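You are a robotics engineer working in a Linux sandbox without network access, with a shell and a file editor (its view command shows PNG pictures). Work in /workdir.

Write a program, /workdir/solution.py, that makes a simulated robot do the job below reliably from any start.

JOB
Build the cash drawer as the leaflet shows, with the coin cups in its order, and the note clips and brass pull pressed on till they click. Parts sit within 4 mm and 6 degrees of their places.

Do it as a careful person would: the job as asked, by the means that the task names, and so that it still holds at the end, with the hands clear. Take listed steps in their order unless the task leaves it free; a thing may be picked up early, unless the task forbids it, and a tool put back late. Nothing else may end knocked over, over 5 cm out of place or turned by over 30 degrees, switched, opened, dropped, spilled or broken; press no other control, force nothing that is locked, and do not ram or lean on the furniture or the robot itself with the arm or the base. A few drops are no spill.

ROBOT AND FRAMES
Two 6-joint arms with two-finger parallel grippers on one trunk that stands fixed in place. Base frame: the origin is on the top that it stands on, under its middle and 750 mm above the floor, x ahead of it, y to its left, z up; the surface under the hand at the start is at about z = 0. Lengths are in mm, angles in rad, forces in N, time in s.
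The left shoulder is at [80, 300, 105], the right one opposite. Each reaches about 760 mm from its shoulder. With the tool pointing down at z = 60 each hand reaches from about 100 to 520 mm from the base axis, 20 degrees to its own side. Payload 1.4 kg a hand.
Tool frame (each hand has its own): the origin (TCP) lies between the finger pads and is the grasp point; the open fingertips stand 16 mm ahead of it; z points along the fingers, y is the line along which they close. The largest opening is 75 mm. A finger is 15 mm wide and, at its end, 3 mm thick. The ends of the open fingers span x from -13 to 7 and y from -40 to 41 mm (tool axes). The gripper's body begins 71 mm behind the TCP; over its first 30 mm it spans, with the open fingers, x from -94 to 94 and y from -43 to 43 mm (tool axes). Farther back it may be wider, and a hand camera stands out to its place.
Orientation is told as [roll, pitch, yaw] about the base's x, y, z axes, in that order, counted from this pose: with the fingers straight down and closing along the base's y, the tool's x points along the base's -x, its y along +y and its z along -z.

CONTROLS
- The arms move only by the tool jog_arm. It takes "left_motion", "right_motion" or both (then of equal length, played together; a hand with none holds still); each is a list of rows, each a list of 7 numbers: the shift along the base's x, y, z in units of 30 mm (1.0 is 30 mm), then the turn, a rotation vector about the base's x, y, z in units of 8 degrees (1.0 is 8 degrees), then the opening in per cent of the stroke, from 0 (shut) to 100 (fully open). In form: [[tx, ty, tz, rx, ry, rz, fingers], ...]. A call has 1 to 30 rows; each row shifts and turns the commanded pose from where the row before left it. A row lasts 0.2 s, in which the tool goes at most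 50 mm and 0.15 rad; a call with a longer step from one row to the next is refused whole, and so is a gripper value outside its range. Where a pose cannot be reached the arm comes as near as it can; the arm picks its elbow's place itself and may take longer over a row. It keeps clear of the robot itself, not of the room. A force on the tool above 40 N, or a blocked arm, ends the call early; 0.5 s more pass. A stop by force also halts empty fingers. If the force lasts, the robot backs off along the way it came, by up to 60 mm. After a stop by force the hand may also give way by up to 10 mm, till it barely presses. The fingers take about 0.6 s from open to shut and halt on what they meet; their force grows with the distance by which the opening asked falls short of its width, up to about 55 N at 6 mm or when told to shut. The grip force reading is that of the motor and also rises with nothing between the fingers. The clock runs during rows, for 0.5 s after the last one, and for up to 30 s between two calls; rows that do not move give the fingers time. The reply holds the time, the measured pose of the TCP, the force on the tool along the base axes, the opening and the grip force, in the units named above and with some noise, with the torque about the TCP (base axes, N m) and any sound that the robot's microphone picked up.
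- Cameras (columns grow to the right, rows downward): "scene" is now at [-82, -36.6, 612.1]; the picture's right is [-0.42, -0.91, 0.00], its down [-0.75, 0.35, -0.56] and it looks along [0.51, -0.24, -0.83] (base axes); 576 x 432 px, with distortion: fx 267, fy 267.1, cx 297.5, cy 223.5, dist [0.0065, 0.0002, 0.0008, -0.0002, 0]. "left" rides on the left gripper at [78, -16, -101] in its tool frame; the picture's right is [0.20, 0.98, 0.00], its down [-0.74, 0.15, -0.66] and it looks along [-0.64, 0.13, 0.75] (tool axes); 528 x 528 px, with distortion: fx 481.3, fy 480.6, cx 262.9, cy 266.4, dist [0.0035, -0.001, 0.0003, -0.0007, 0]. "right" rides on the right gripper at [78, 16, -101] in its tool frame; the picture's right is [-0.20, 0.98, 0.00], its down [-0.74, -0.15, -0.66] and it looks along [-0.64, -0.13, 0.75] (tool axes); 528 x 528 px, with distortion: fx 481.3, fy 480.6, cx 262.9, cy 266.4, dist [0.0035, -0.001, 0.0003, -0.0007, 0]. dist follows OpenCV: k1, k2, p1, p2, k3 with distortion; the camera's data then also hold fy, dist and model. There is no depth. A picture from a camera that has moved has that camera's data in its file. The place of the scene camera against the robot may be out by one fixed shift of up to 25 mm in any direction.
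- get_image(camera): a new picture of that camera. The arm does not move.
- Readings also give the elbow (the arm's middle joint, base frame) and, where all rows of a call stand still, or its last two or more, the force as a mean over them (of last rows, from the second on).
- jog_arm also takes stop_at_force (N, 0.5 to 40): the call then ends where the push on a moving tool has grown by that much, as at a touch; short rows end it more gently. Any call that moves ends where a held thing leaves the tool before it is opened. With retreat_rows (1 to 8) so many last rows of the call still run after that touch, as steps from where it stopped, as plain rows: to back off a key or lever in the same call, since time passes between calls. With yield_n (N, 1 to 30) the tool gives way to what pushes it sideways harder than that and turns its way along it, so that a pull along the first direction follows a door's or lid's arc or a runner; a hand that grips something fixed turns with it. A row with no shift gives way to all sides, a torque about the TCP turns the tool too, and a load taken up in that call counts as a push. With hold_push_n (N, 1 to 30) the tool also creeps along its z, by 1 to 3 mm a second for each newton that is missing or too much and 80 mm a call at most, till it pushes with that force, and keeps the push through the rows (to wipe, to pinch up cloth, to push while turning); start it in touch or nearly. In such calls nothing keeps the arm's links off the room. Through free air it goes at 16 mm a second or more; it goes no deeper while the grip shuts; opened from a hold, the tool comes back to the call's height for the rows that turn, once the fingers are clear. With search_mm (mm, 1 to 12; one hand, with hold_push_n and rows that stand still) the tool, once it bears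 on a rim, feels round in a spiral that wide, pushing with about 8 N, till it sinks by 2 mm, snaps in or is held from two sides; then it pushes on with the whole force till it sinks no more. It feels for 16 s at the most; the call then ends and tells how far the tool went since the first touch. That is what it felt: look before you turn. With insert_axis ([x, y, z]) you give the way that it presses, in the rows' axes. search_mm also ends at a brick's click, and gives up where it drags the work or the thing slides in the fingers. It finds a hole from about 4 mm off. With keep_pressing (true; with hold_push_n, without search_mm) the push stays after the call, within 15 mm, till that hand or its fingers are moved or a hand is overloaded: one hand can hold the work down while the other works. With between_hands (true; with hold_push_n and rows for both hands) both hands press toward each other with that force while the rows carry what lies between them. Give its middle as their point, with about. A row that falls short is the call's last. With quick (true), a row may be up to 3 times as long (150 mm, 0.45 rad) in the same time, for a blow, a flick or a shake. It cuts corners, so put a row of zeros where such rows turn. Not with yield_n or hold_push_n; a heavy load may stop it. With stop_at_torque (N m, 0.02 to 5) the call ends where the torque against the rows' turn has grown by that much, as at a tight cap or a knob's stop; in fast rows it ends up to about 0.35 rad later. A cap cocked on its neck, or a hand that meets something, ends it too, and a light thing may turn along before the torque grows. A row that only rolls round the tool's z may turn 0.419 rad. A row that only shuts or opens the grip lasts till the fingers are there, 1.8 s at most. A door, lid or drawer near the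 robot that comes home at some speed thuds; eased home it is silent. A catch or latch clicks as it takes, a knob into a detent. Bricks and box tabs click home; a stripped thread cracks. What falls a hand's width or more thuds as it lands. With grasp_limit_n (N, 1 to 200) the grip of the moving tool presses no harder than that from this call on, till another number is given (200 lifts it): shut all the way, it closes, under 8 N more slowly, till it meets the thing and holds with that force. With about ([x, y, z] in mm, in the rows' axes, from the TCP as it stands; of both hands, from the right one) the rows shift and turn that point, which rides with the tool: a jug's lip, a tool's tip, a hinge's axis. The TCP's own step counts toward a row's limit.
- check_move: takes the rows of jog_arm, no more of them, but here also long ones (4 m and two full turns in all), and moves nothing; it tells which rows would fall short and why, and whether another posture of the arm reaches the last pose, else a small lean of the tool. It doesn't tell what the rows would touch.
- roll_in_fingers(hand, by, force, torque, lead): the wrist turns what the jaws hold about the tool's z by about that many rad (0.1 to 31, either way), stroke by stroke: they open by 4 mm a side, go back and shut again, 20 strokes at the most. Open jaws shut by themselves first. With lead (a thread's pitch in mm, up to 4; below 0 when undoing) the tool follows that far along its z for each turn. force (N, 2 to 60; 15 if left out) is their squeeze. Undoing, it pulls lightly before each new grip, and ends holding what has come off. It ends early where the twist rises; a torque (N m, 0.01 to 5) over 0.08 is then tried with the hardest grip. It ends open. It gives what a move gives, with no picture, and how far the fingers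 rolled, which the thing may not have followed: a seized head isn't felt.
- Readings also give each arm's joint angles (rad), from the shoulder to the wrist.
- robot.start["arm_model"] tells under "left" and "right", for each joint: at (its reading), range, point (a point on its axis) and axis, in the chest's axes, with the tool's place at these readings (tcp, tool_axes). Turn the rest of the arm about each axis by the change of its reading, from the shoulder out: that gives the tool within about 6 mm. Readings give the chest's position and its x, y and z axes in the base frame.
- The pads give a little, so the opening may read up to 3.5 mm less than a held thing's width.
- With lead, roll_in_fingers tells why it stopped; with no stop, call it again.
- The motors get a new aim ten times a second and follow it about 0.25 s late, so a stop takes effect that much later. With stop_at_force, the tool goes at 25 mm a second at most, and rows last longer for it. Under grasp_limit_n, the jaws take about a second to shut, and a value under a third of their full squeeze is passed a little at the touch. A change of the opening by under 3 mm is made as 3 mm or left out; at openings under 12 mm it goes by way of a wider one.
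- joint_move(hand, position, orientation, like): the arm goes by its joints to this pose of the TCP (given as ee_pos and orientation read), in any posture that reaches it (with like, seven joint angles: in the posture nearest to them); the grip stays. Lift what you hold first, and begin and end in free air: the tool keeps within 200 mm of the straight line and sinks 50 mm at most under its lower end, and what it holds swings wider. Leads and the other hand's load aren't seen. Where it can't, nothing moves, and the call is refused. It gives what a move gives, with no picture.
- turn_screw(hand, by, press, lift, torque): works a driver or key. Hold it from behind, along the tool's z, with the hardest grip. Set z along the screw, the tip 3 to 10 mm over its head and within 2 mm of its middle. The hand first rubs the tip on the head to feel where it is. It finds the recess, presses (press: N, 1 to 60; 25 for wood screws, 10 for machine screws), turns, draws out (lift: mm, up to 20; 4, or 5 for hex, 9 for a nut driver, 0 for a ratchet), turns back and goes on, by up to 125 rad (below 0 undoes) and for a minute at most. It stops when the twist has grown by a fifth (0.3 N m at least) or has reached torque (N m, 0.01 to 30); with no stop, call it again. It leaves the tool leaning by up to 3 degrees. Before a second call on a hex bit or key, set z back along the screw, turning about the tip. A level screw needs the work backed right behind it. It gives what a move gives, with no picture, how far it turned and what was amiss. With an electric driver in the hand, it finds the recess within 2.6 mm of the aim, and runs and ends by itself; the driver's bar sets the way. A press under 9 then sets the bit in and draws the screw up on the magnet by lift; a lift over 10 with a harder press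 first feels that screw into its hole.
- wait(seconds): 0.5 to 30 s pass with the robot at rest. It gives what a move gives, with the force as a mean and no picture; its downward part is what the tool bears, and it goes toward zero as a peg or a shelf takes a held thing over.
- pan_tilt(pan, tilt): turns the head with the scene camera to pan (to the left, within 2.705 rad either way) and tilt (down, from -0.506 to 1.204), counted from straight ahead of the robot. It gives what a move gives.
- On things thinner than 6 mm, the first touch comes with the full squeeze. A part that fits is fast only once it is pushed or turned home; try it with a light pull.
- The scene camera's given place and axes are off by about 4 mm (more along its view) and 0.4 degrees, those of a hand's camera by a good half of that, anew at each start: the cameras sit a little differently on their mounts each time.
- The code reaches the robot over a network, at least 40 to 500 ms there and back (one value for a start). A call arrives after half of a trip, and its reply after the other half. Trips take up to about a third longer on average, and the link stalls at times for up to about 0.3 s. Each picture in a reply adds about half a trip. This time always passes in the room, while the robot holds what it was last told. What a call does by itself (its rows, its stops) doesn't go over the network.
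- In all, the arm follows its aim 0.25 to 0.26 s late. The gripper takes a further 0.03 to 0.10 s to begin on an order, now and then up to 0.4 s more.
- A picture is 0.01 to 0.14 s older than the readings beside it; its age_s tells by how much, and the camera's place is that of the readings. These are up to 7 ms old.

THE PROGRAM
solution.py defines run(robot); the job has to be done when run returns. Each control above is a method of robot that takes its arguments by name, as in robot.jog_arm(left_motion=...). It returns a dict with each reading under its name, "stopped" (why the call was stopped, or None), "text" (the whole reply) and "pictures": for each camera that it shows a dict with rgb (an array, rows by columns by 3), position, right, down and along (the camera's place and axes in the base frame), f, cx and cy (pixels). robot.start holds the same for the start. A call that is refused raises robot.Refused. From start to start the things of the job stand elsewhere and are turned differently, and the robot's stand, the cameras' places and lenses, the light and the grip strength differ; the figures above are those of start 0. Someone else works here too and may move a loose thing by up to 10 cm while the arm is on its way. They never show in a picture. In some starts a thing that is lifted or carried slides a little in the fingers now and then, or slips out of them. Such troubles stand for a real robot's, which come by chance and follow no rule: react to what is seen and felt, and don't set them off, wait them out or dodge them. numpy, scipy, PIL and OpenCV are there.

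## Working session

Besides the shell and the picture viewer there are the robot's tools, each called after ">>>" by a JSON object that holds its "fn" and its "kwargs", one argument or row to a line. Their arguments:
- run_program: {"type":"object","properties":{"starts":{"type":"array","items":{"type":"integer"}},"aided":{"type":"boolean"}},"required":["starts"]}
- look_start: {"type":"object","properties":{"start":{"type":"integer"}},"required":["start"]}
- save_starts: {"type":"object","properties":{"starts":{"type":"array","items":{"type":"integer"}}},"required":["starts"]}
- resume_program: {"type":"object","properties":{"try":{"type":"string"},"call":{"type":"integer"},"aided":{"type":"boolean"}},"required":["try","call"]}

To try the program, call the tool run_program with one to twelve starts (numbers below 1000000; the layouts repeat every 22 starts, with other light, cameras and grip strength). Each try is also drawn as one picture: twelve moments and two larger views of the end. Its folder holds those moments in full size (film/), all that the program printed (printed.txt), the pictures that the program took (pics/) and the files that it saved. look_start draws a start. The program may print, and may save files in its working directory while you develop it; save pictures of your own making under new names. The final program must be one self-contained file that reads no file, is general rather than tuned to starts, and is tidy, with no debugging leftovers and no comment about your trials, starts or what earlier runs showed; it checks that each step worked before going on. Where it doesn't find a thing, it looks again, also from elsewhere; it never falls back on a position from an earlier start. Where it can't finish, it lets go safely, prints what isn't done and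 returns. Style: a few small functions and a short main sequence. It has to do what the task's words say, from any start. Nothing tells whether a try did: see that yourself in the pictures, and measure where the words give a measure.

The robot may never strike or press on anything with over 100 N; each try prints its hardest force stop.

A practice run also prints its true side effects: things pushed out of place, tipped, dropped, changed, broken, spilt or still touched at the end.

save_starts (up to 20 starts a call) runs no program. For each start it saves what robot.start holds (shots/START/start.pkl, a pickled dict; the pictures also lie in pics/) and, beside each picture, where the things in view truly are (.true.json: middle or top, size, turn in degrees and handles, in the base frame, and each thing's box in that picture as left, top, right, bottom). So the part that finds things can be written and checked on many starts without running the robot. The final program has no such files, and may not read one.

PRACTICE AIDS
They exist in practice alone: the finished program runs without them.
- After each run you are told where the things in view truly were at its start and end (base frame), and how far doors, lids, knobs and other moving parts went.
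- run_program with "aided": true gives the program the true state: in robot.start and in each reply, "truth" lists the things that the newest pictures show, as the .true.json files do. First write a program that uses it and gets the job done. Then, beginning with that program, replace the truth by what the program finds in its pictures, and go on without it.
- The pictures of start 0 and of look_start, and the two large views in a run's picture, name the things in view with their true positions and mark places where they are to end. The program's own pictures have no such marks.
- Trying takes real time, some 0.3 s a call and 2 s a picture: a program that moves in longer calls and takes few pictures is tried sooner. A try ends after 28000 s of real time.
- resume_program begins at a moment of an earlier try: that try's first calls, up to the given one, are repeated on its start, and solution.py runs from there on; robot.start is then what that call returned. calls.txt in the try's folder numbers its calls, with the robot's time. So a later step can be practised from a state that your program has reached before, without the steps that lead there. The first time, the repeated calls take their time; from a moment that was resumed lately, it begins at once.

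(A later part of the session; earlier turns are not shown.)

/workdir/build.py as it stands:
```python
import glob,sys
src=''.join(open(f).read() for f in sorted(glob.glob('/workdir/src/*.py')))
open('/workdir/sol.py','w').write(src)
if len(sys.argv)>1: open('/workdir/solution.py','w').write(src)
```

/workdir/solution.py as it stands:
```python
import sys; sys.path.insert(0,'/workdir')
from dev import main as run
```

```bash
cd /workdir; cat src/g_planning.py
```

```text
# ---------------------------------------------------------------- planning

PLAY_ROOM = 12
RELAY_COST, PASSING_COST = 5, 6
SKEWS = [pose(z=10) @ pose(roll=roll, yaw=yaw) @ pose(z=-10) for roll in (0, 9, -9) for yaw in (0, 12, -12)]


def tool_costs(world, part, T, options, lift=28, margin=0.02):
    """What each of some grasps costs each arm with the part at a pose; infinite if out of reach or blocked."""
    tools, widths = T @ np.array([grasp.pose for grasp in options]), np.array([grasp.width for grasp in options])
    slant, costs = np.degrees(np.arccos(np.clip(-tools[:, 2, 2], -1, 1))), np.full((2, len(options)), np.inf)
    for row, arm in zip(costs, world.arms):
        k = np.nonzero((slant < 62) & (norm(tools[:, :3, 3] - arm.points[1]) < 700))[0]
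        if not len(k):
            continue
        q, miss = arm.solve(tools[k], margin=margin)
        others, misses = arm.solve(np.array([pose(z=lift) @ tools[k], tools[k] @ pose(z=-28)]), q, margin=margin)
        miss, gaps = np.maximum(miss, misses.max(0)), np.full(len(k), 6.0)
        for width, angles in itertools.product(set(widths[k]), (q, *others)):
            left = np.nonzero((miss < 8) & (widths[k] == width) & (gaps > 0.5))[0]
            if len(left):
                gaps[left] = np.minimum(gaps[left], world.room(arm, angles[left], width + PLAY_ROOM, [part, arm.other]))
        stretch = np.maximum(0, 1.15 - others[0, :, 2]) / 0.22
        cramp = np.maximum(0, 1 - np.abs(np.array([q, *others])[..., None] - arm.limits).min((0, 2, 3)) / 0.12)
        row[k] = np.where((gaps > 0.5) & (miss < 8), miss + (6 - gaps) * 0.8 + stretch ** 2 + 1.5 * cramp ** 2, np.inf)
    return costs + (slant / 25) ** 2 / 2 + [grasp.cost / 2 for grasp in options]


def spot_costs(world, part, place, options):
    """As tool_costs for a spot on the table, which should not be close to the robot's own body."""
    feet = np.array([[0, 0]] + [arm.points[0, :2] for arm in world.arms])
    return tool_costs(world, part, place, options) + max(0, 200 - norm(feet - place[:2, 3]).min()) / 25


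def picking_costs(world, part):
    """The costs of taking the part from where it lies, and for each grasp the skew with which to come at it."""
    options = part.kind.grasps
    costs = [tool_costs(world, part, part.pose, options)]
    if costs[0].min() > 3 and part not in world.boards:
        costs += [2.5 + tool_costs(world, part, part.pose, [skewed(grasp, skew) for grasp in options]) for skew in SKEWS[1:]]
    costs = np.array(costs)
    for arm, failed in part.failed:
        costs[:, world.arms.index(arm)] += [4 / (1 + np.abs(grasp.pose - failed.pose)[:3, :3].sum()) for grasp in options]
    return costs.min(0), costs.argmin(0)


def skewed(grasp, skew):
    return SimpleNamespace(**{**vars(grasp), 'pose': grasp.pose @ skew})


def fitting_costs(world, part, goal):
    costs = tool_costs(world, part, world.case.pose @ goal, part.kind.grasps, part.kind.entry + 12, 0.03)
    return np.where(['fit' in grasp.uses for grasp in part.kind.grasps], costs, np.inf)


@lru_cache(maxsize=None)
def passing_costs(kind):
    """What it costs to pass a part from each grasp to each other one; infinite where the hands would touch."""
    costs = np.full((len(kind.grasps),) * 2, np.inf)
    givers = [grasp for grasp in kind.grasps if 'fit' not in grasp.uses]
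    for taker in (grasp for grasp in kind.grasps if 'take' in grasp.uses):
        hand = np.r_[finger_shape(round(taker.width + PLAY_ROOM)).skin(7), HAND.skin(24)]
        for width, group in itertools.groupby(givers, lambda grasp: grasp.width):
            numbers, poses = zip(*((grasp.number, grasp.pose) for grasp in group))
            points = apply(inv(np.array(poses)) @ taker.pose, hand)
            gaps = np.minimum(finger_shape(round(min(75, width + PLAY_ROOM))).gap(points), HAND.gap(points)).min(1)
            costs[numbers, taker.number] = np.where(gaps > 6, PASSING_COST + (30 - gaps) / 6, np.inf)
    return costs


@lru_cache(maxsize=None)
def change_costs(kind):
    """What it costs to get from each grasp of each arm to each other: by keeping it, or by passing the part over, or over and back."""
    passing = passing_costs(kind)
    keeping = np.where(np.eye(len(passing)), 0, np.inf)
    for grasp in kind.grasps:
        if 'take' in grasp.uses:
            keeping = np.minimum(keeping, passing[:, [grasp.number]] + passing[grasp.number])
    return np.block([[keeping, passing], [passing, keeping]])


@lru_cache(maxsize=None)
def holding_out(arm):
    """Many postures in which an arm holds its hand out between the two arms, not upward."""
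    random, found = np.random.default_rng(0), []
    for _ in range(20):
        q = random.uniform(*(arm.limits + [0.15, -0.15]).T, (20000, 6))
        T = arm.forward(q, raw=True)
        found.append(q[(np.abs(T[:, :3, 3] - [280, 0, 240]) < [130, 170, 90]).all(1) & (T[:, 2, 2] < 0)])
    return np.vstack(found)


def meeting(world, giver, given, grasp, count=None):
    """Joint angles at which an arm holds out a part so that the other gets it in a grasp; None if there are none."""
    taker, q = giver.other, holding_out(giver)[:count]
    T = giver.forward(q) @ inv(given) @ grasp.pose
    q, T = q[T[:, 2, 2] < 0], T[T[:, 2, 2] < 0]
    if not len(q):
        return None
    taken, miss = taker.solve(np.array([T, T @ pose(z=-60)]), margin=0.12)
    ends = [np.linspace(*arm.links(angles).swapaxes(0, 1)[[1, 3]], 6, axis=1) for arm, angles in ((giver, q), (taker, taken[0]))]
    good = (miss.max(0) < 2) & (norm(ends[0][:, None] - ends[1][:, :, None]).min((1, 2)) > 150)
    costs = np.where(good, norm((np.array([q, taken[0]]) - giver.usual) * [0.5, 1, 1, 0.7, 1.5, 0.3]).sum(0), np.inf)
    for k in np.argsort(costs)[:min(20, good.sum())]:
        if min(world.room(giver, q[[k]], but=[taker]).min(), world.room(taker, taken[:, k], but=[giver]).min()) > 25:
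            return q[k]


def free_places(world, part, count):
    """Poses on the table that is seen to be bare, the roomier ones first."""
    view, cell = world.overview, 5
    grid = np.stack(np.mgrid[0:520:cell, -700:700:cell, 5:6], -1)[:, :, 0].astype(float)
    shares = colour_shares(world, view)
    bare = view.lookup((shares['table'] + shares['wood'] + shares['pale']) * view.open, view.project(grid)) > 0.5
    for node, shape in world.things(part) + [(world.case, DRAWER)]:
        bare &= shape.gap(apply(inv(node.pose), grid)) > 3
    room = cv2.distanceTransform(np.pad(bare & on_table(world, grid), 1).astype(np.uint8), cv2.DIST_L2, 3) * cell
    spots = grid[bare][world.random.integers(bare.sum(), size=3000)] * [1, 1, 0]
    rests = np.array(part.kind.rests)[world.random.integers(-2, len(part.kind.rests), size=len(spots)).clip(0)]
    places = from_twist(np.c_[spots, np.zeros((len(spots), 2)), world.random.uniform(-np.pi, np.pi, len(spots))]) @ rests
    rows, columns, _ = np.moveaxis(((apply(places, part.shape.skin(18)) - grid[0, 0]) / cell + 1.5).astype(int), -1, 0)
    gaps = room[rows.clip(0, len(room) - 1), columns.clip(0, room.shape[1] - 1)].min(1)
    order = np.argsort(world.random.uniform(0, 25, len(gaps)) - np.minimum(gaps, 45))
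    return places[order[gaps[order] > 14]][:count]


def relays(world, part, start, end, aside):
    """The part's place (None) and, where needed or if it is to be put `aside`, spots on the table that lead there.

    With each come the costs of getting home from it in each grasp of each arm.
    """
    change, least = change_costs(part.kind), start.min() + end.min()
    held = (start[:, None] + change).min(0)
    places, costs, taken, onward = [None], [end], [np.full(end.size, np.inf)], np.array([np.inf if aside else 0])
    spots = free_places(world, part, 240) if (held + end + onward).min() > least + RELAY_COST else []
    for first in range(0, len(spots), 20):
        for place in spots[first:first + 20]:
            places.append(place)
            costs.append(spot_costs(world, part, place, part.kind.grasps).ravel())
            taken.append((costs[-1][:, None] + change).min(0))
        legs = np.array([(row + costs).min(1) for row in taken]) + RELAY_COST * (1 + 2 * part.kind.topples)
        rest = np.r_[0, legs[1:, 0]]
        for _ in range(3):
            rest = np.minimum(rest, (legs + rest).min(1))
        onward = np.r_[onward[0], rest[1:]]
        if ((held + costs).min(1) + onward).min() < least + RELAY_COST + 3 + first / 12:
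            break
    return places, costs + onward[:, None]


def handovers(world, arm, first, last, kind, wanted):
    """For each passing on the way from one grasp to another, what each grasp of the taker is worth; None if the hands cannot meet.

    `wanted` holds the costs of ending in each grasp with this arm and with the other.
    """
    passing = passing_costs(kind)
    if last >= len(passing):
        steps, costs = [first, last - len(passing)], [wanted[1]]
    elif last != first:
        steps, costs = [first, (passing[first] + passing[:, last]).argmin(), last], [(passing + wanted[0]).min(1), wanted[0]]
        costs[0][steps[1]] = 0
    else:
        return []
    pairs = zip((arm, arm.other), steps, steps[1:])
    return costs if all(meeting(world, giver, kind.grasps[k].pose, kind.grasps[n], 400) is not None for giver, k, n in pairs) else None


def next_leg(world, part, aside=False):
    """The first leg of the cheapest way home: arm, grasp, handovers and the place to go to."""
    start, skews = picking_costs(world, part)
    end = fitting_costs(world, part, part.goal)
    if start.min() + end.min() == np.inf:
        raise Trouble('no grasp gets at it' if start.min() == np.inf else 'its place is out of reach')
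    places, costs = relays(world, part, start.ravel(), end.ravel(), aside)
    ways, count = start.reshape(-1, 1) + change_costs(part.kind), len(part.kind.grasps)
    while True:
        totals = (ways.min(0) + costs).min(1)
        if totals.min() == np.inf:
            raise Trouble('no grasp takes it to its place')
        wanted = costs[totals.argmin()]
        first, last = np.unravel_index((ways + wanted).argmin(), ways.shape)
        side, k = divmod(first, count)
        passes = handovers(world, world.arms[side], k, (last - side * count) % (2 * count), part.kind, np.roll(wanted.reshape(2, -1), side, 0))
        if passes is not None:
            return SimpleNamespace(arm=world.arms[side], grasp=part.kind.grasps[k], skew=SKEWS[skews[side, k]],
                                   passes=passes, place=places[totals.argmin()])
        ways[first, last] = np.inf


def share_out_holes(world):
    """Gives each free hole to the clip that suits it, and puts the clips in order: the middle hole has least room."""
    clips = [clip for clip in world.clips if not clip.fitted]
    holes, costs = [clip.goal for clip in clips], []
    for clip in clips:
        held = (picking_costs(world, clip)[0].reshape(-1, 1) + change_costs(CLIP)).min(0)
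        for hole in holes:
            end, there = fitting_costs(world, clip, hole).ravel(), apart(clip, clip.pose, world.case.pose @ hole) < 8
            costs.append(-99 if there else min((held + end).min(), held.min() + end.min() + RELAY_COST + 3, 99))
    for clip, k in zip(clips, linear_sum_assignment(np.reshape(costs, (len(clips), -1)))[1]):
        clip.goal = holes[k]
    world.clips.sort(key=lambda clip: abs(clip.goal[1, 3] - 1))


def loose_parts(world, *but):
    return [part for part in world.parts if part.known and part.parent in (None, world.rack) and not part.fitted and part not in but]


def in_the_way(world, part):
    """Loose parts that stand where the part is to go, or that it would hem in there."""
    found, goal = [], world.case.pose @ part.goal
    for other in loose_parts(world, part):
        gap = part.shape.gap(apply(inv(goal) @ other.pose, other.shape.skin(9)), 60.0).min()
        if gap < 8:
            found.append(other)
        elif gap < 60 and part in world.boards:
            now = picking_costs(world, other)[0].min()
            world.planned = [(SimpleNamespace(pose=goal), part.shape)]
            found += [other] * int(picking_costs(world, other)[0].min() > now + 3)
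            world.planned = []
    return found


def cost_without(world, part, others):
    """What it would cost to pick the part up if some other parts were not there."""
    for other in others:
        other.known = False
    cost = picking_costs(world, part)[0].min()
    for other in others:
        other.known = True
    return min(cost, 99)


def can_make_way(world, part):
    with suppress(Trouble):
        return cost_without(world, part, []) < 9 and next_leg(world, part, aside=True)


def hemming_in(world, part):
    """If the part is hard to get at, the loose parts around it whose going would help, the most helpful first."""
    gaps = {other: part.shape.gap(apply(inv(part.pose) @ other.pose, other.shape.skin(9)), 80.0).min() for other in loose_parts(world, part)}
    now = cost_without(world, part, [])
    near = [other for other in sorted(gaps, key=gaps.get) if now > 9 and gaps[other] < 80 and can_make_way(world, other)]
    if cost_without(world, part, near) > now - 8:
        return []
    return sorted(near, key=lambda other: cost_without(world, part, [other]))
```

```bash
cd /workdir; mv hook.py old/hook_last.py; cp solution.py old/dev_stub.py; python build.py x; cp solution.py old/solution_059.py; wc solution.py; python -c "import solution; print('ok')"; ls runs | tail -5
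```

```text
  2182  13990 111656 solution.py
ok
057_start288
057_start310
057_start332
057_start354
057_start376
```

>>> {"fn": "run_program", "kwargs": {
  "starts": [440,441,442,443,444,445,446,447,448,449,450]
}}

```text
start 440: the program ran to its end; ended at 1896 s after 820 calls; force stops 0; side effects: none; picture: runs/058_start440/film.png
truly, at the start (base frame, mm): notched cross rail middle [346.0, -560.0, 23.0], turned -90.0 degrees; drawer divider middle [270.0, -560.0, 29.0], turned -90.0 degrees; drawer divider middle [308.0, -560.0, 29.0], turned -90.0 degrees; grooved back board middle [388.0, -560.0, 32.0], turned -90.0 degrees; oak drawer front middle [440.0, -560.0, 41.0], turned -90.0 degrees; coin cup middle [95.0, 53.0, 27.0], turned -154.0 degrees; coin cup middle [310.0, 141.0, 27.0], turned -92.0 degrees; coin cup middle [320.0, 43.0, 27.0], turned 139.0 degrees; coin cup middle [194.0, -11.0, 27.0], turned -81.0 degrees; coin cup middle [121.0, -109.0, 27.0], turned -78.0 degrees; coin cup middle [190.0, 93.0, 27.0], turned 108.0 degrees; note clip middle [426.0, 150.0, 34.0], turned -90.0 degrees; note clip middle [426.0, 100.0, 34.0], turned -90.0 degrees; note clip middle [426.0, 50.0, 34.0], turned -90.0 degrees; brass edge pull middle [455.0, -21.0, 9.0], turned 37.0 degrees; yellow plug middle [331.0, 280.0, 7.0], turned -90.0 degrees
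truly, at the end (base frame, mm): notched cross rail middle [296.0, -216.0, 25.0], turned -90.0 degrees; drawer divider middle [332.0, -262.0, 31.0], turned 0.0 degrees; drawer divider middle [332.0, -170.0, 31.0], turned 0.0 degrees; grooved back board middle [431.0, -215.0, 34.0], turned -90.0 degrees; oak drawer front middle [225.0, -215.0, 42.0], turned -90.0 degrees; coin cup middle [265.0, -102.0, 35.0], turned -91.0 degrees; coin cup middle [265.0, -146.0, 35.0], turned -90.0 degrees; coin cup middle [265.0, -194.0, 35.0], turned -90.0 degrees; coin cup middle [264.0, -238.0, 35.0], turned -90.0 degrees; coin cup middle [265.0, -287.0, 35.0], turned -90.0 degrees; coin cup middle [265.0, -329.0, 35.0], turned -90.0 degrees; note clip middle [392.0, -215.0, 44.0], turned -90.0 degrees; note clip middle [392.0, -307.0, 44.0], turned -91.0 degrees; note clip middle [392.0, -123.0, 44.0], turned -90.0 degrees; brass edge pull middle [218.0, -215.0, 65.0], turned -89.0 degrees; blue lead middle [238.0, 405.0, 3.0]
note clip: the fingers shut to 27.7 mm
brass pull: it does not show in the hand
The cash drawer is built.

start 441: the program ran to its end; ended at 2339 s after 978 calls; force stops 0; side effects: none; picture: runs/058_start441/film.png
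truly, at the start (base frame, mm): notched cross rail middle [346.0, -560.0, 23.0], turned -90.0 degrees; drawer divider middle [270.0, -560.0, 29.0], turned -90.0 degrees; drawer divider middle [308.0, -560.0, 29.0], turned -90.0 degrees; grooved back board middle [388.0, -560.0, 32.0], turned -90.0 degrees; oak drawer front middle [141.0, -439.0, 35.0], turned 95.0 degrees; coin cup middle [311.0, 138.0, 27.0], turned 168.0 degrees; coin cup middle [173.0, -68.0, 27.0], turned 92.0 degrees; coin cup middle [107.0, 131.0, 27.0], turned -140.0 degrees; coin cup middle [144.0, -199.0, 27.0], turned 61.0 degrees; coin cup middle [225.0, 77.0, 27.0], turned -93.0 degrees; coin cup middle [88.0, -64.0, 27.0], turned 94.0 degrees; note clip middle [426.0, 150.0, 34.0], turned -90.0 degrees; note clip middle [426.0, 100.0, 34.0], turned -90.0 degrees; note clip middle [330.0, -7.0, 13.0], turned 86.0 degrees; brass edge pull middle [238.0, 161.0, 9.0], turned 0.0 degrees; yellow plug middle [331.0, 280.0, 7.0], turned -90.0 degrees
truly, at the end (base frame, mm): notched cross rail middle [296.0, -216.0, 25.0], turned -90.0 degrees; drawer divider middle [332.0, -262.0, 31.0], turned 1.0 degrees; drawer divider middle [332.0, -169.0, 31.0], turned 1.0 degrees; grooved back board middle [430.0, -214.0, 34.0], turned -90.0 degrees; oak drawer front middle [225.0, -216.0, 42.0], turned -90.0 degrees; coin cup middle [264.0, -101.0, 35.0], turned -90.0 degrees; coin cup middle [264.0, -143.0, 35.0], turned -91.0 degrees; coin cup middle [264.0, -194.0, 35.0], turned -89.0 degrees; coin cup middle [265.0, -238.0, 35.0], turned -90.0 degrees; coin cup middle [265.0, -287.0, 35.0], turned -91.0 degrees; coin cup middle [263.0, -330.0, 35.0], turned -90.0 degrees; note clip middle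 [391.0, -122.0, 44.0], turned -90.0 degrees; note clip middle [391.0, -214.0, 44.0], turned -90.0 degrees; note clip middle [391.0, -306.0, 44.0], turned -90.0 degrees; brass edge pull middle [218.0, -216.0, 65.0], turned -90.0 degrees; blue lead middle [238.0, 405.0, 3.0]
green cup: the hand does not get to it
green cup: the hand does not get to it
green cup: the hand does not get to it
note clip: the right arm was stopped: stopped in row 7 (right hand): the held thing left the tool; the commanded pose is now the measured one
The cash drawer is built.

start 442: the program ran to its end; ended at 2487 s after 987 calls; force stops 0; side effects: none; picture: runs/058_start442/film.png
truly, at the start (base frame, mm): notched cross rail middle [296.0, -510.0, 23.0], turned -90.0 degrees; drawer divider middle [220.0, -510.0, 29.0], turned -90.0 degrees; drawer divider middle [258.0, -510.0, 29.0], turned -90.0 degrees; grooved back board middle [338.0, -510.0, 32.0], turned -90.0 degrees; oak drawer front middle [390.0, -510.0, 41.0], turned -90.0 degrees; coin cup middle [114.0, 41.0, 27.0], turned 51.0 degrees; coin cup middle [181.0, 185.0, 27.0], turned 17.0 degrees; coin cup middle [-13.0, 106.0, 27.0], turned -19.0 degrees; coin cup middle [69.0, -122.0, 27.0], turned -69.0 degrees; coin cup middle [282.0, 151.0, 27.0], turned -31.0 degrees; coin cup middle [240.0, 68.0, 27.0], turned -87.0 degrees; note clip middle [376.0, 200.0, 34.0], turned -90.0 degrees; note clip middle [376.0, 150.0, 34.0], turned -90.0 degrees; note clip middle [349.0, 34.0, 13.0], turned 72.0 degrees; brass edge pull middle [287.0, 258.0, 9.0], turned 177.0 degrees; yellow plug middle [290.0, 330.0, 7.0], turned -93.0 degrees
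truly, at the end (base frame, mm): notched cross rail middle [246.0, -165.0, 25.0], turned -90.0 degrees; drawer divider middle [282.0, -211.0, 31.0], turned 0.0 degrees; drawer divider middle [282.0, -119.0, 31.0], turned -1.0 degrees; grooved back board middle [381.0, -166.0, 34.0], turned -90.0 degrees; oak drawer front middle [175.0, -166.0, 42.0], turned -90.0 degrees; coin cup middle [214.0, -52.0, 35.0], turned -90.0 degrees; coin cup middle [215.0, -93.0, 35.0], turned -90.0 degrees; coin cup middle [214.0, -142.0, 35.0], turned -91.0 degrees; coin cup middle [213.0, -187.0, 35.0], turned -90.0 degrees; coin cup middle [212.0, -237.0, 35.0], turned -90.0 degrees; coin cup middle [214.0, -280.0, 35.0], turned -90.0 degrees; note clip middle [342.0, -166.0, 44.0], turned -90.0 degrees; note clip middle [342.0, -74.0, 44.0], turned -90.0 degrees; note clip middle [390.0, 110.0, 13.0], turned 23.0 degrees; brass edge pull middle [287.0, 258.0, 9.0], turned 177.0 degrees; blue lead middle [188.0, 455.0, 3.0]
note clip: the left arm was stopped: stopped in row 7 (left hand): the held thing left the tool; the commanded pose is now the measured one
note clip: the left arm was stopped: stopped in row 3 (left hand): the held thing left the tool; the commanded pose is now the measured one
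note clip: the left arm was stopped: stopped in row 9 (left hand): the held thing left the tool; the commanded pose is now the measured one
note clip: no grasp gets at it
note clip: no grasp gets at it
note clip: no grasp gets at it
note clip: no grasp gets at it
note clip: no grasp gets at it
note clip: no grasp gets at it
note clip: no grasp gets at it
note clip: no grasp gets at it
note clip: no grasp gets at it
note clip: no grasp gets at it
Stopped: the note clip cannot be fitted
Not fitted: note clip, brass pull

start 443: the program ran to its end; ended at 1795 s after 851 calls; force stops 0; side effects: none; picture: runs/058_start443/film.png
truly, at the start (base frame, mm): notched cross rail middle [346.0, -360.0, 23.0], turned -90.0 degrees; drawer divider middle [270.0, -360.0, 29.0], turned -90.0 degrees; drawer divider middle [308.0, -360.0, 29.0], turned -90.0 degrees; grooved back board middle [388.0, -360.0, 32.0], turned -90.0 degrees; oak drawer front middle [440.0, -360.0, 41.0], turned -90.0 degrees; coin cup middle [323.0, 330.0, 27.0], turned -13.0 degrees; coin cup middle [138.0, 175.0, 27.0], turned 38.0 degrees; coin cup middle [110.0, -30.0, 27.0], turned -17.0 degrees; coin cup middle [201.0, 259.0, 27.0], turned -103.0 degrees; coin cup middle [455.0, 172.0, 27.0], turned 77.0 degrees; coin cup middle [295.0, 215.0, 27.0], turned -43.0 degrees; note clip middle [426.0, 350.0, 34.0], turned -90.0 degrees; note clip middle [426.0, 300.0, 34.0], turned -90.0 degrees; note clip middle [426.0, 250.0, 34.0], turned -90.0 degrees; brass edge pull middle [180.0, 91.0, 9.0], turned 29.0 degrees; yellow plug middle [331.0, 400.0, 7.0], turned -90.0 degrees
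truly, at the end (base frame, mm): notched cross rail middle [297.0, -14.0, 25.0], turned -90.0 degrees; drawer divider middle [333.0, -60.0, 31.0], turned 0.0 degrees; drawer divider middle [333.0, 32.0, 31.0], turned 0.0 degrees; grooved back board middle [432.0, -14.0, 34.0], turned -90.0 degrees; oak drawer front middle [226.0, -15.0, 42.0], turned -90.0 degrees; coin cup middle [265.0, 99.0, 35.0], turned -90.0 degrees; coin cup middle [264.0, 58.0, 35.0], turned -90.0 degrees; coin cup middle [263.0, 9.0, 35.0], turned -90.0 degrees; coin cup middle [266.0, -34.0, 35.0], turned -90.0 degrees; coin cup middle [265.0, -84.0, 35.0], turned -90.0 degrees; coin cup middle [266.0, -128.0, 35.0], turned -90.0 degrees; note clip middle [393.0, -14.0, 44.0], turned -90.0 degrees; note clip middle [393.0, 78.0, 44.0], turned -90.0 degrees; note clip middle [393.0, -106.0, 44.0], turned -90.0 degrees; brass edge pull middle [219.0, -15.0, 65.0], turned -90.0 degrees; blue lead middle [238.0, 605.0, 3.0]
The cash drawer is built.

start 444: the program ran to its end; ended at 1692 s after 776 calls; force stops 0; side effects: none; picture: runs/058_start444/film.png
truly, at the start (base frame, mm): notched cross rail middle [346.0, -360.0, 23.0], turned -90.0 degrees; drawer divider middle [270.0, -360.0, 29.0], turned -90.0 degrees; drawer divider middle [308.0, -360.0, 29.0], turned -90.0 degrees; grooved back board middle [388.0, -360.0, 32.0], turned -90.0 degrees; oak drawer front middle [440.0, -360.0, 41.0], turned -90.0 degrees; coin cup middle [174.0, 155.0, 27.0], turned 152.0 degrees; coin cup middle [232.0, 242.0, 27.0], turned -35.0 degrees; coin cup middle [368.0, 186.0, 27.0], turned 22.0 degrees; coin cup middle [157.0, 255.0, 27.0], turned 13.0 degrees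; coin cup middle [120.0, -37.0, 27.0], turned -75.0 degrees; coin cup middle [152.0, -136.0, 27.0], turned 120.0 degrees; note clip middle [426.0, 350.0, 34.0], turned -90.0 degrees; note clip middle [426.0, 300.0, 34.0], turned -90.0 degrees; note clip middle [426.0, 250.0, 34.0], turned -90.0 degrees; brass edge pull middle [330.0, 257.0, 9.0], turned 165.0 degrees; yellow plug middle [331.0, 400.0, 7.0], turned -90.0 degrees
truly, at the end (base frame, mm): notched cross rail middle [296.0, -14.0, 25.0], turned -90.0 degrees; drawer divider middle [332.0, -61.0, 31.0], turned 0.0 degrees; drawer divider middle [332.0, 32.0, 31.0], turned 0.0 degrees; grooved back board middle [431.0, -16.0, 34.0], turned -90.0 degrees; oak drawer front middle [225.0, -15.0, 42.0], turned -90.0 degrees; coin cup middle [263.0, 99.0, 35.0], turned -90.0 degrees; coin cup middle [265.0, 56.0, 35.0], turned -90.0 degrees; coin cup middle [264.0, 8.0, 35.0], turned -90.0 degrees; coin cup middle [265.0, -34.0, 35.0], turned -90.0 degrees; coin cup middle [265.0, -86.0, 35.0], turned -90.0 degrees; coin cup middle [264.0, -129.0, 35.0], turned -90.0 degrees; note clip middle [392.0, -16.0, 44.0], turned -90.0 degrees; note clip middle [392.0, -108.0, 44.0], turned -90.0 degrees; note clip middle [392.0, 76.0, 44.0], turned -89.0 degrees; brass edge pull middle [218.0, -15.0, 65.0], turned -90.0 degrees; blue lead middle [238.0, 605.0, 3.0]
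The cash drawer is built.

start 445: the program ran to its end; ended at 1554 s after 770 calls; force stops 0; side effects: none; picture: runs/058_start445/film.png
truly, at the start (base frame, mm): notched cross rail middle [346.0, -560.0, 23.0], turned -90.0 degrees; drawer divider middle [270.0, -560.0, 29.0], turned -90.0 degrees; drawer divider middle [308.0, -560.0, 29.0], turned -90.0 degrees; grooved back board middle [388.0, -560.0, 32.0], turned -90.0 degrees; oak drawer front middle [440.0, -560.0, 41.0], turned -90.0 degrees; coin cup middle [62.0, 83.0, 27.0], turned -1.0 degrees; coin cup middle [229.0, 44.0, 27.0], turned 140.0 degrees; coin cup middle [334.0, -9.0, 27.0], turned -82.0 degrees; coin cup middle [145.0, 42.0, 27.0], turned -89.0 degrees; coin cup middle [321.0, 95.0, 27.0], turned -90.0 degrees; coin cup middle [150.0, -155.0, 27.0], turned 6.0 degrees; note clip middle [426.0, 150.0, 34.0], turned -90.0 degrees; note clip middle [426.0, 100.0, 34.0], turned -90.0 degrees; note clip middle [426.0, 50.0, 34.0], turned -90.0 degrees; brass edge pull middle [409.0, -7.0, 23.0], turned -90.0 degrees; yellow plug middle [331.0, 280.0, 7.0], turned -90.0 degrees
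truly, at the end (base frame, mm): notched cross rail middle [296.0, -216.0, 25.0], turned -90.0 degrees; drawer divider middle [332.0, -262.0, 31.0], turned 0.0 degrees; drawer divider middle [332.0, -169.0, 31.0], turned 0.0 degrees; grooved back board middle [431.0, -215.0, 34.0], turned -90.0 degrees; oak drawer front middle [225.0, -215.0, 42.0], turned -90.0 degrees; coin cup middle [264.0, -103.0, 35.0], turned -90.0 degrees; coin cup middle [263.0, -145.0, 35.0], turned -90.0 degrees; coin cup middle [264.0, -196.0, 35.0], turned -90.0 degrees; coin cup middle [265.0, -238.0, 35.0], turned -90.0 degrees; coin cup middle [265.0, -286.0, 35.0], turned -89.0 degrees; coin cup middle [265.0, -329.0, 35.0], turned -90.0 degrees; note clip middle [392.0, -215.0, 44.0], turned -90.0 degrees; note clip middle [392.0, -307.0, 44.0], turned -90.0 degrees; note clip middle [392.0, -123.0, 44.0], turned -90.0 degrees; brass edge pull middle [218.0, -215.0, 65.0], turned -90.0 degrees; blue lead middle [238.0, 405.0, 3.0]
The cash drawer is built.

start 446: the program ran to its end; ended at 1793 s after 800 calls; force stops 0; side effects: none; picture: runs/058_start446/film.png
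truly, at the start (base frame, mm): notched cross rail middle [346.0, -460.0, 23.0], turned -90.0 degrees; drawer divider middle [270.0, -460.0, 29.0], turned -90.0 degrees; drawer divider middle [308.0, -460.0, 29.0], turned -90.0 degrees; grooved back board middle [388.0, -460.0, 32.0], turned -90.0 degrees; oak drawer front middle [440.0, -460.0, 41.0], turned -90.0 degrees; coin cup middle [329.0, 237.0, 27.0], turned -95.0 degrees; coin cup middle [121.0, -117.0, 27.0], turned 5.0 degrees; coin cup middle [191.0, -136.0, 27.0], turned -175.0 degrees; coin cup middle [190.0, 246.0, 27.0], turned -63.0 degrees; coin cup middle [147.0, 73.0, 27.0], turned 141.0 degrees; coin cup middle [64.0, 143.0, 27.0], turned 180.0 degrees; note clip middle [239.0, 135.0, 13.0], turned -179.0 degrees; note clip middle [426.0, 200.0, 34.0], turned -90.0 degrees; note clip middle [426.0, 150.0, 34.0], turned -90.0 degrees; brass edge pull middle [409.0, 93.0, 23.0], turned -90.0 degrees; yellow plug middle [331.0, 300.0, 7.0], turned -90.0 degrees
truly, at the end (base frame, mm): notched cross rail middle [296.0, -116.0, 25.0], turned -90.0 degrees; drawer divider middle [332.0, -162.0, 31.0], turned 0.0 degrees; drawer divider middle [332.0, -69.0, 31.0], turned 0.0 degrees; grooved back board middle [431.0, -115.0, 34.0], turned -90.0 degrees; oak drawer front middle [225.0, -115.0, 42.0], turned -90.0 degrees; coin cup middle [265.0, -1.0, 35.0], turned -90.0 degrees; coin cup middle [264.0, -46.0, 35.0], turned -90.0 degrees; coin cup middle [263.0, -94.0, 35.0], turned -90.0 degrees; coin cup middle [265.0, -138.0, 35.0], turned -90.0 degrees; coin cup middle [265.0, -186.0, 35.0], turned -90.0 degrees; coin cup middle [264.0, -229.0, 35.0], turned -90.0 degrees; note clip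 middle [392.0, -207.0, 44.0], turned -91.0 degrees; note clip middle [392.0, -23.0, 44.0], turned -90.0 degrees; note clip middle [392.0, -115.0, 44.0], turned -90.0 degrees; brass edge pull middle [218.0, -115.0, 65.0], turned -90.0 degrees; blue lead middle [238.0, 505.0, 3.0]
The cash drawer is built.

start 447: the program ran to its end; ended at 1606 s after 789 calls; force stops 0; side effects: none; picture: runs/058_start447/film.png
truly, at the start (base frame, mm): notched cross rail middle [346.0, -260.0, 23.0], turned -90.0 degrees; drawer divider middle [270.0, -260.0, 29.0], turned -90.0 degrees; drawer divider middle [308.0, -260.0, 29.0], turned -90.0 degrees; grooved back board middle [388.0, -260.0, 32.0], turned -90.0 degrees; oak drawer front middle [440.0, -260.0, 41.0], turned -90.0 degrees; coin cup middle [258.0, 314.0, 27.0], turned 21.0 degrees; coin cup middle [328.0, 415.0, 27.0], turned -93.0 degrees; coin cup middle [336.0, 309.0, 27.0], turned 18.0 degrees; coin cup middle [140.0, 73.0, 27.0], turned 14.0 degrees; coin cup middle [186.0, 465.0, 27.0], turned -59.0 degrees; coin cup middle [451.0, 286.0, 27.0], turned 13.0 degrees; note clip middle [426.0, 450.0, 34.0], turned -90.0 degrees; note clip middle [426.0, 400.0, 34.0], turned -90.0 degrees; note clip middle [426.0, 350.0, 34.0], turned -90.0 degrees; brass edge pull middle [173.0, 167.0, 9.0], turned 1.0 degrees; wire brush middle [610.0, 310.0, 120.0], turned -90.0 degrees
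truly, at the end (base frame, mm): notched cross rail middle [298.0, 86.0, 25.0], turned -90.0 degrees; drawer divider middle [334.0, 40.0, 31.0], turned 0.0 degrees; drawer divider middle [333.0, 132.0, 31.0], turned 0.0 degrees; grooved back board middle [432.0, 85.0, 34.0], turned -90.0 degrees; oak drawer front middle [226.0, 85.0, 42.0], turned -90.0 degrees; coin cup middle [264.0, 199.0, 35.0], turned -90.0 degrees; coin cup middle [267.0, 156.0, 35.0], turned -90.0 degrees; coin cup middle [266.0, 108.0, 35.0], turned -90.0 degrees; coin cup middle [266.0, 65.0, 35.0], turned -90.0 degrees; coin cup middle [264.0, 16.0, 35.0], turned -90.0 degrees; coin cup middle [265.0, -28.0, 35.0], turned -90.0 degrees; note clip middle [394.0, -7.0, 44.0], turned -90.0 degrees; note clip middle [393.0, 177.0, 44.0], turned -89.0 degrees; note clip middle [393.0, 85.0, 44.0], turned -89.0 degrees; brass edge pull middle [219.0, 85.0, 65.0], turned -90.0 degrees; blue lead middle [238.0, 705.0, 3.0]
The cash drawer is built.

start 448: the program ran to its end; ended at 1836 s after 843 calls; force stops 0; side effects: none; picture: runs/058_start448/film.png
truly, at the start (base frame, mm): notched cross rail middle [346.0, -510.0, 23.0], turned -90.0 degrees; drawer divider middle [270.0, -510.0, 29.0], turned -90.0 degrees; drawer divider middle [308.0, -510.0, 29.0], turned -90.0 degrees; grooved back board middle [388.0, -510.0, 32.0], turned -90.0 degrees; oak drawer front middle [440.0, -510.0, 41.0], turned -90.0 degrees; coin cup middle [245.0, 202.0, 27.0], turned -26.0 degrees; coin cup middle [67.0, -90.0, 27.0], turned 28.0 degrees; coin cup middle [292.0, 47.0, 27.0], turned -84.0 degrees; coin cup middle [190.0, 51.0, 27.0], turned -116.0 degrees; coin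 cup middle [318.0, 121.0, 27.0], turned 10.0 degrees; coin cup middle [160.0, -40.0, 27.0], turned 150.0 degrees; note clip middle [135.0, 160.0, 13.0], turned 156.0 degrees; note clip middle [426.0, 150.0, 34.0], turned -90.0 degrees; note clip middle [426.0, 100.0, 34.0], turned -90.0 degrees; brass edge pull middle [409.0, 43.0, 23.0], turned -90.0 degrees; yellow plug middle [331.0, 330.0, 7.0], turned -90.0 degrees
truly, at the end (base frame, mm): notched cross rail middle [296.0, -166.0, 25.0], turned -90.0 degrees; drawer divider middle [332.0, -212.0, 31.0], turned 0.0 degrees; drawer divider middle [332.0, -119.0, 31.0], turned 0.0 degrees; grooved back board middle [431.0, -166.0, 34.0], turned -90.0 degrees; oak drawer front middle [225.0, -165.0, 42.0], turned -90.0 degrees; coin cup middle [265.0, -51.0, 35.0], turned -90.0 degrees; coin cup middle [264.0, -94.0, 35.0], turned -90.0 degrees; coin cup middle [264.0, -143.0, 35.0], turned -90.0 degrees; coin cup middle [265.0, -188.0, 35.0], turned -90.0 degrees; coin cup middle [263.0, -236.0, 35.0], turned -90.0 degrees; coin cup middle [265.0, -279.0, 35.0], turned -90.0 degrees; note clip middle [392.0, -258.0, 44.0], turned -90.0 degrees; note clip middle [392.0, -74.0, 44.0], turned -90.0 degrees; note clip middle [392.0, -166.0, 44.0], turned -90.0 degrees; brass edge pull middle [218.0, -165.0, 65.0], turned -90.0 degrees; blue lead middle [238.0, 455.0, 3.0]
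note clip: it is not where it was
The cash drawer is built.

start 449: the program ran to its end; ended at 2324 s after 1104 calls; force stops 0; side effects: none; picture: runs/058_start449/film.png
truly, at the start (base frame, mm): notched cross rail middle [346.0, -560.0, 23.0], turned -90.0 degrees; drawer divider middle [270.0, -560.0, 29.0], turned -90.0 degrees; drawer divider middle [308.0, -560.0, 29.0], turned -90.0 degrees; grooved back board middle [388.0, -560.0, 32.0], turned -90.0 degrees; oak drawer front middle [440.0, -560.0, 41.0], turned -90.0 degrees; coin cup middle [331.0, 141.0, 27.0], turned -34.0 degrees; coin cup middle [151.0, 82.0, 27.0], turned -2.0 degrees; coin cup middle [342.0, -7.0, 27.0], turned -2.0 degrees; coin cup middle [235.0, 136.0, 27.0], turned 40.0 degrees; coin cup middle [262.0, 53.0, 27.0], turned -103.0 degrees; coin cup middle [164.0, -207.0, 27.0], turned -122.0 degrees; note clip middle [426.0, 150.0, 34.0], turned -90.0 degrees; note clip middle [426.0, 100.0, 34.0], turned -90.0 degrees; note clip middle [426.0, 50.0, 34.0], turned -90.0 degrees; brass edge pull middle [167.0, -25.0, 9.0], turned -155.0 degrees; yellow plug middle [331.0, 280.0, 7.0], turned -90.0 degrees
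truly, at the end (base frame, mm): notched cross rail middle [296.0, -216.0, 25.0], turned -90.0 degrees; drawer divider middle [332.0, -262.0, 31.0], turned 0.0 degrees; drawer divider middle [332.0, -170.0, 31.0], turned 0.0 degrees; grooved back board middle [431.0, -216.0, 34.0], turned -90.0 degrees; oak drawer front middle [226.0, -216.0, 42.0], turned -90.0 degrees; coin cup middle [263.0, -102.0, 35.0], turned -90.0 degrees; coin cup middle [265.0, -146.0, 35.0], turned -90.0 degrees; coin cup middle [264.0, -194.0, 35.0], turned -90.0 degrees; coin cup middle [264.0, -238.0, 35.0], turned -90.0 degrees; coin cup middle [264.0, -287.0, 35.0], turned -90.0 degrees; coin cup middle [265.0, -330.0, 35.0], turned -90.0 degrees; note clip middle [392.0, -308.0, 44.0], turned -90.0 degrees; note clip middle [392.0, -216.0, 44.0], turned -89.0 degrees; note clip middle [392.0, -124.0, 44.0], turned -90.0 degrees; brass edge pull middle [219.0, -216.0, 65.0], turned -90.0 degrees; blue lead middle [238.0, 405.0, 3.0]
brass pull: the right arm was held back
brass pull: the right arm was held back
brass pull: the right arm was held back
brass pull: the right arm was held back
brass pull: the right arm was held back
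brass pull: the right arm was held back
brass pull: the right arm was held back
brass pull: the right arm was held back
brass pull: the right arm was held back
brass pull: the right arm was held back
brass pull: the right arm was held back
brass pull: the right arm was held back
brass pull: the right arm was held back
brass pull: the right arm was held back
brass pull: the right arm was held back
brass pull: the right arm was held back
brass pull: the right arm was held back
brass pull: the right arm was held back
Stopped: the brass pull cannot be fitted
Not fitted: brass pull

start 450: the program ran to its end; ended at 2359 s after 967 calls; force stops 0; side effects: none; picture: runs/058_start450/film.png
truly, at the start (base frame, mm): notched cross rail middle [346.0, -510.0, 23.0], turned -90.0 degrees; drawer divider middle [270.0, -510.0, 29.0], turned -90.0 degrees; drawer divider middle [308.0, -510.0, 29.0], turned -90.0 degrees; grooved back board middle [388.0, -510.0, 32.0], turned -90.0 degrees; oak drawer front middle [440.0, -510.0, 41.0], turned -90.0 degrees; coin cup middle [320.0, 203.0, 27.0], turned -93.0 degrees; coin cup middle [297.0, 45.0, 27.0], turned 96.0 degrees; coin cup middle [158.0, -254.0, 27.0], turned -140.0 degrees; coin cup middle [71.0, 112.0, 27.0], turned 40.0 degrees; coin cup middle [118.0, -139.0, 27.0], turned -31.0 degrees; coin cup middle [151.0, -50.0, 27.0], turned 140.0 degrees; note clip middle [426.0, 200.0, 34.0], turned -90.0 degrees; note clip middle [426.0, 150.0, 34.0], turned -90.0 degrees; note clip middle [426.0, 100.0, 34.0], turned -90.0 degrees; brass edge pull middle [255.0, 118.0, 9.0], turned -32.0 degrees; yellow plug middle [331.0, 330.0, 7.0], turned -90.0 degrees
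truly, at the end (base frame, mm): notched cross rail middle [297.0, -166.0, 25.0], turned -90.0 degrees; drawer divider middle [333.0, -211.0, 31.0], turned 0.0 degrees; drawer divider middle [333.0, -120.0, 31.0], turned 0.0 degrees; grooved back board middle [431.0, -165.0, 34.0], turned -90.0 degrees; oak drawer front middle [225.0, -166.0, 42.0], turned -90.0 degrees; coin cup middle [264.0, -51.0, 35.0], turned -90.0 degrees; coin cup middle [263.0, -96.0, 35.0], turned -90.0 degrees; coin cup middle [265.0, -145.0, 35.0], turned -90.0 degrees; coin cup middle [264.0, -188.0, 35.0], turned -90.0 degrees; coin cup middle [265.0, -237.0, 35.0], turned -90.0 degrees; coin cup middle [265.0, -280.0, 35.0], turned -90.0 degrees; note clip middle [393.0, -257.0, 44.0], turned -90.0 degrees; note clip middle [392.0, -73.0, 44.0], turned -90.0 degrees; note clip middle [392.0, -165.0, 44.0], turned -90.0 degrees; brass edge pull middle [218.0, -166.0, 65.0], turned -90.0 degrees; blue lead middle [238.0, 455.0, 3.0]
red cup: the hand does not get to it
red cup: the hand does not get to it
The cash drawer is built.
```

```bash
cd /workdir; ls runs/058_start449 runs/058_start449/film | head -50; ls runs/058_start449/pics | wc -l; tail -130 runs/058_start449/calls.txt | cut -c1-220
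```

```text
runs/058_start449:
calls.txt
film
film.png
pics
printed.txt
solution.py

runs/058_start449/film:
00_0s.png
01_80s.png
02_204s.png
03_354s.png
04_631s.png
05_811s.png
06_1171s.png
07_1427s.png
08_1657s.png
09_1874s.png
10_2096s.png
11_2324s.png
540
975 2070.2 s jog_arm
976 2071.7 s jog_arm
977 2073.2 s jog_arm
978 2074.7 s jog_arm
979 2076.3 s jog_arm
980 2077.8 s jog_arm
981 2079.3 s jog_arm
982 2081.6 s jog_arm
983 2084.6 s jog_arm
984 2086.3 s jog_arm
985 2086.5 s get_image
986 2093.9 s jog_arm
987 2094.9 s joint_move
988 2096.1 s pan_tilt
989 2096.3 s get_image
990 2105.3 s jog_arm
991 2105.6 s get_image
992 2108.8 s jog_arm
993 2109.0 s get_image
994 2111.2 s jog_arm
995 2113.4 s jog_arm
996 2114.5 s jog_arm
997 2116.0 s jog_arm
998 2118.3 s jog_arm
999 2118.6 s get_image
1000 2121.6 s jog_arm
1001 2123.3 s jog_arm
1002 2123.5 s get_image
1003 2127.2 s jog_arm
1004 2127.4 s get_image
1005 2130.8 s jog_arm
1006 2133.1 s jog_arm
1007 2133.3 s get_image
1008 2136.9 s jog_arm
1009 2139.0 s jog_arm
1010 2139.2 s get_image
1011 2141.8 s jog_arm
1012 2143.3 s jog_arm
1013 2144.8 s jog_arm
1014 2146.3 s jog_arm
1015 2147.8 s jog_arm
1016 2149.3 s jog_arm
1017 2150.9 s jog_arm
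1018 2152.4 s jog_arm
1019 2153.9 s jog_arm
1020 2155.4 s jog_arm
1021 2158.2 s jog_arm
1022 2161.2 s jog_arm
1023 2162.7 s jog_arm
1024 2162.9 s get_image
1025 2170.4 s jog_arm
1026 2171.4 s joint_move
1027 2172.6 s pan_tilt
1028 2172.8 s get_image
1029 2181.6 s jog_arm
1030 2181.8 s get_image
1031 2185.0 s jog_arm
1032 2185.2 s get_image
1033 2187.4 s jog_arm
1034 2189.6 s jog_arm
1035 2191.1 s jog_arm
1036 2193.4 s jog_arm
1037 2193.6 s get_image
1038 2196.5 s jog_arm
1039 2198.2 s jog_arm
1040 2198.4 s get_image
1041 2201.7 s jog_arm
1042 2201.9 s get_image
1043 2204.4 s jog_arm
1044 2205.4 s jog_arm
1045 2206.6 s jog_arm
1046 2208.8 s jog_arm
1047 2211.1 s jog_arm
1048 2213.4 s jog_arm
1049 2215.8 s jog_arm
1050 2216.1 s get_image
1051 2218.9 s jog_arm
1052 2220.4 s jog_arm
1053 2221.9 s jog_arm
1054 2223.5 s jog_arm
1055 2225.1 s jog_arm
1056 2226.6 s jog_arm
1057 2228.1 s jog_arm
1058 2229.6 s jog_arm
1059 2231.1 s jog_arm
1060 2232.6 s jog_arm
1061 2235.4 s jog_arm
1062 2238.4 s jog_arm
1063 2239.9 s jog_arm
1064 2240.1 s get_image
1065 2247.5 s jog_arm
1066 2248.5 s joint_move
1067 2249.7 s pan_tilt
1068 2249.9 s get_image
1069 2258.5 s jog_arm
1070 2258.7 s get_image
1071 2262.0 s jog_arm
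1072 2262.2 s get_image
1073 2264.7 s jog_arm
1074 2266.8 s jog_arm
1075 2267.9 s jog_arm
1076 2269.4 s jog_arm
1077 2271.8 s jog_arm
1078 2271.9 s get_image
1079 2274.9 s jog_arm
1080 2276.8 s jog_arm
1081 2277.0 s get_image
1082 2280.4 s jog_arm
1083 2280.6 s get_image
1084 2284.3 s jog_arm
1085 2286.8 s jog_arm
1086 2289.2 s jog_arm
1087 2291.5 s jog_arm
1088 2291.7 s get_image
1089 2294.4 s jog_arm
1090 2295.9 s jog_arm
1091 2297.4 s jog_arm
1092 2299.0 s jog_arm
1093 2300.5 s jog_arm
1094 2301.9 s jog_arm
1095 2303.5 s jog_arm
1096 2305.0 s jog_arm
1097 2306.5 s jog_arm
1098 2307.9 s jog_arm
1099 2310.3 s jog_arm
1100 2313.3 s jog_arm
1101 2314.8 s jog_arm
1102 2314.9 s get_image
1103 2322.5 s jog_arm
1104 2323.4 s joint_move
```

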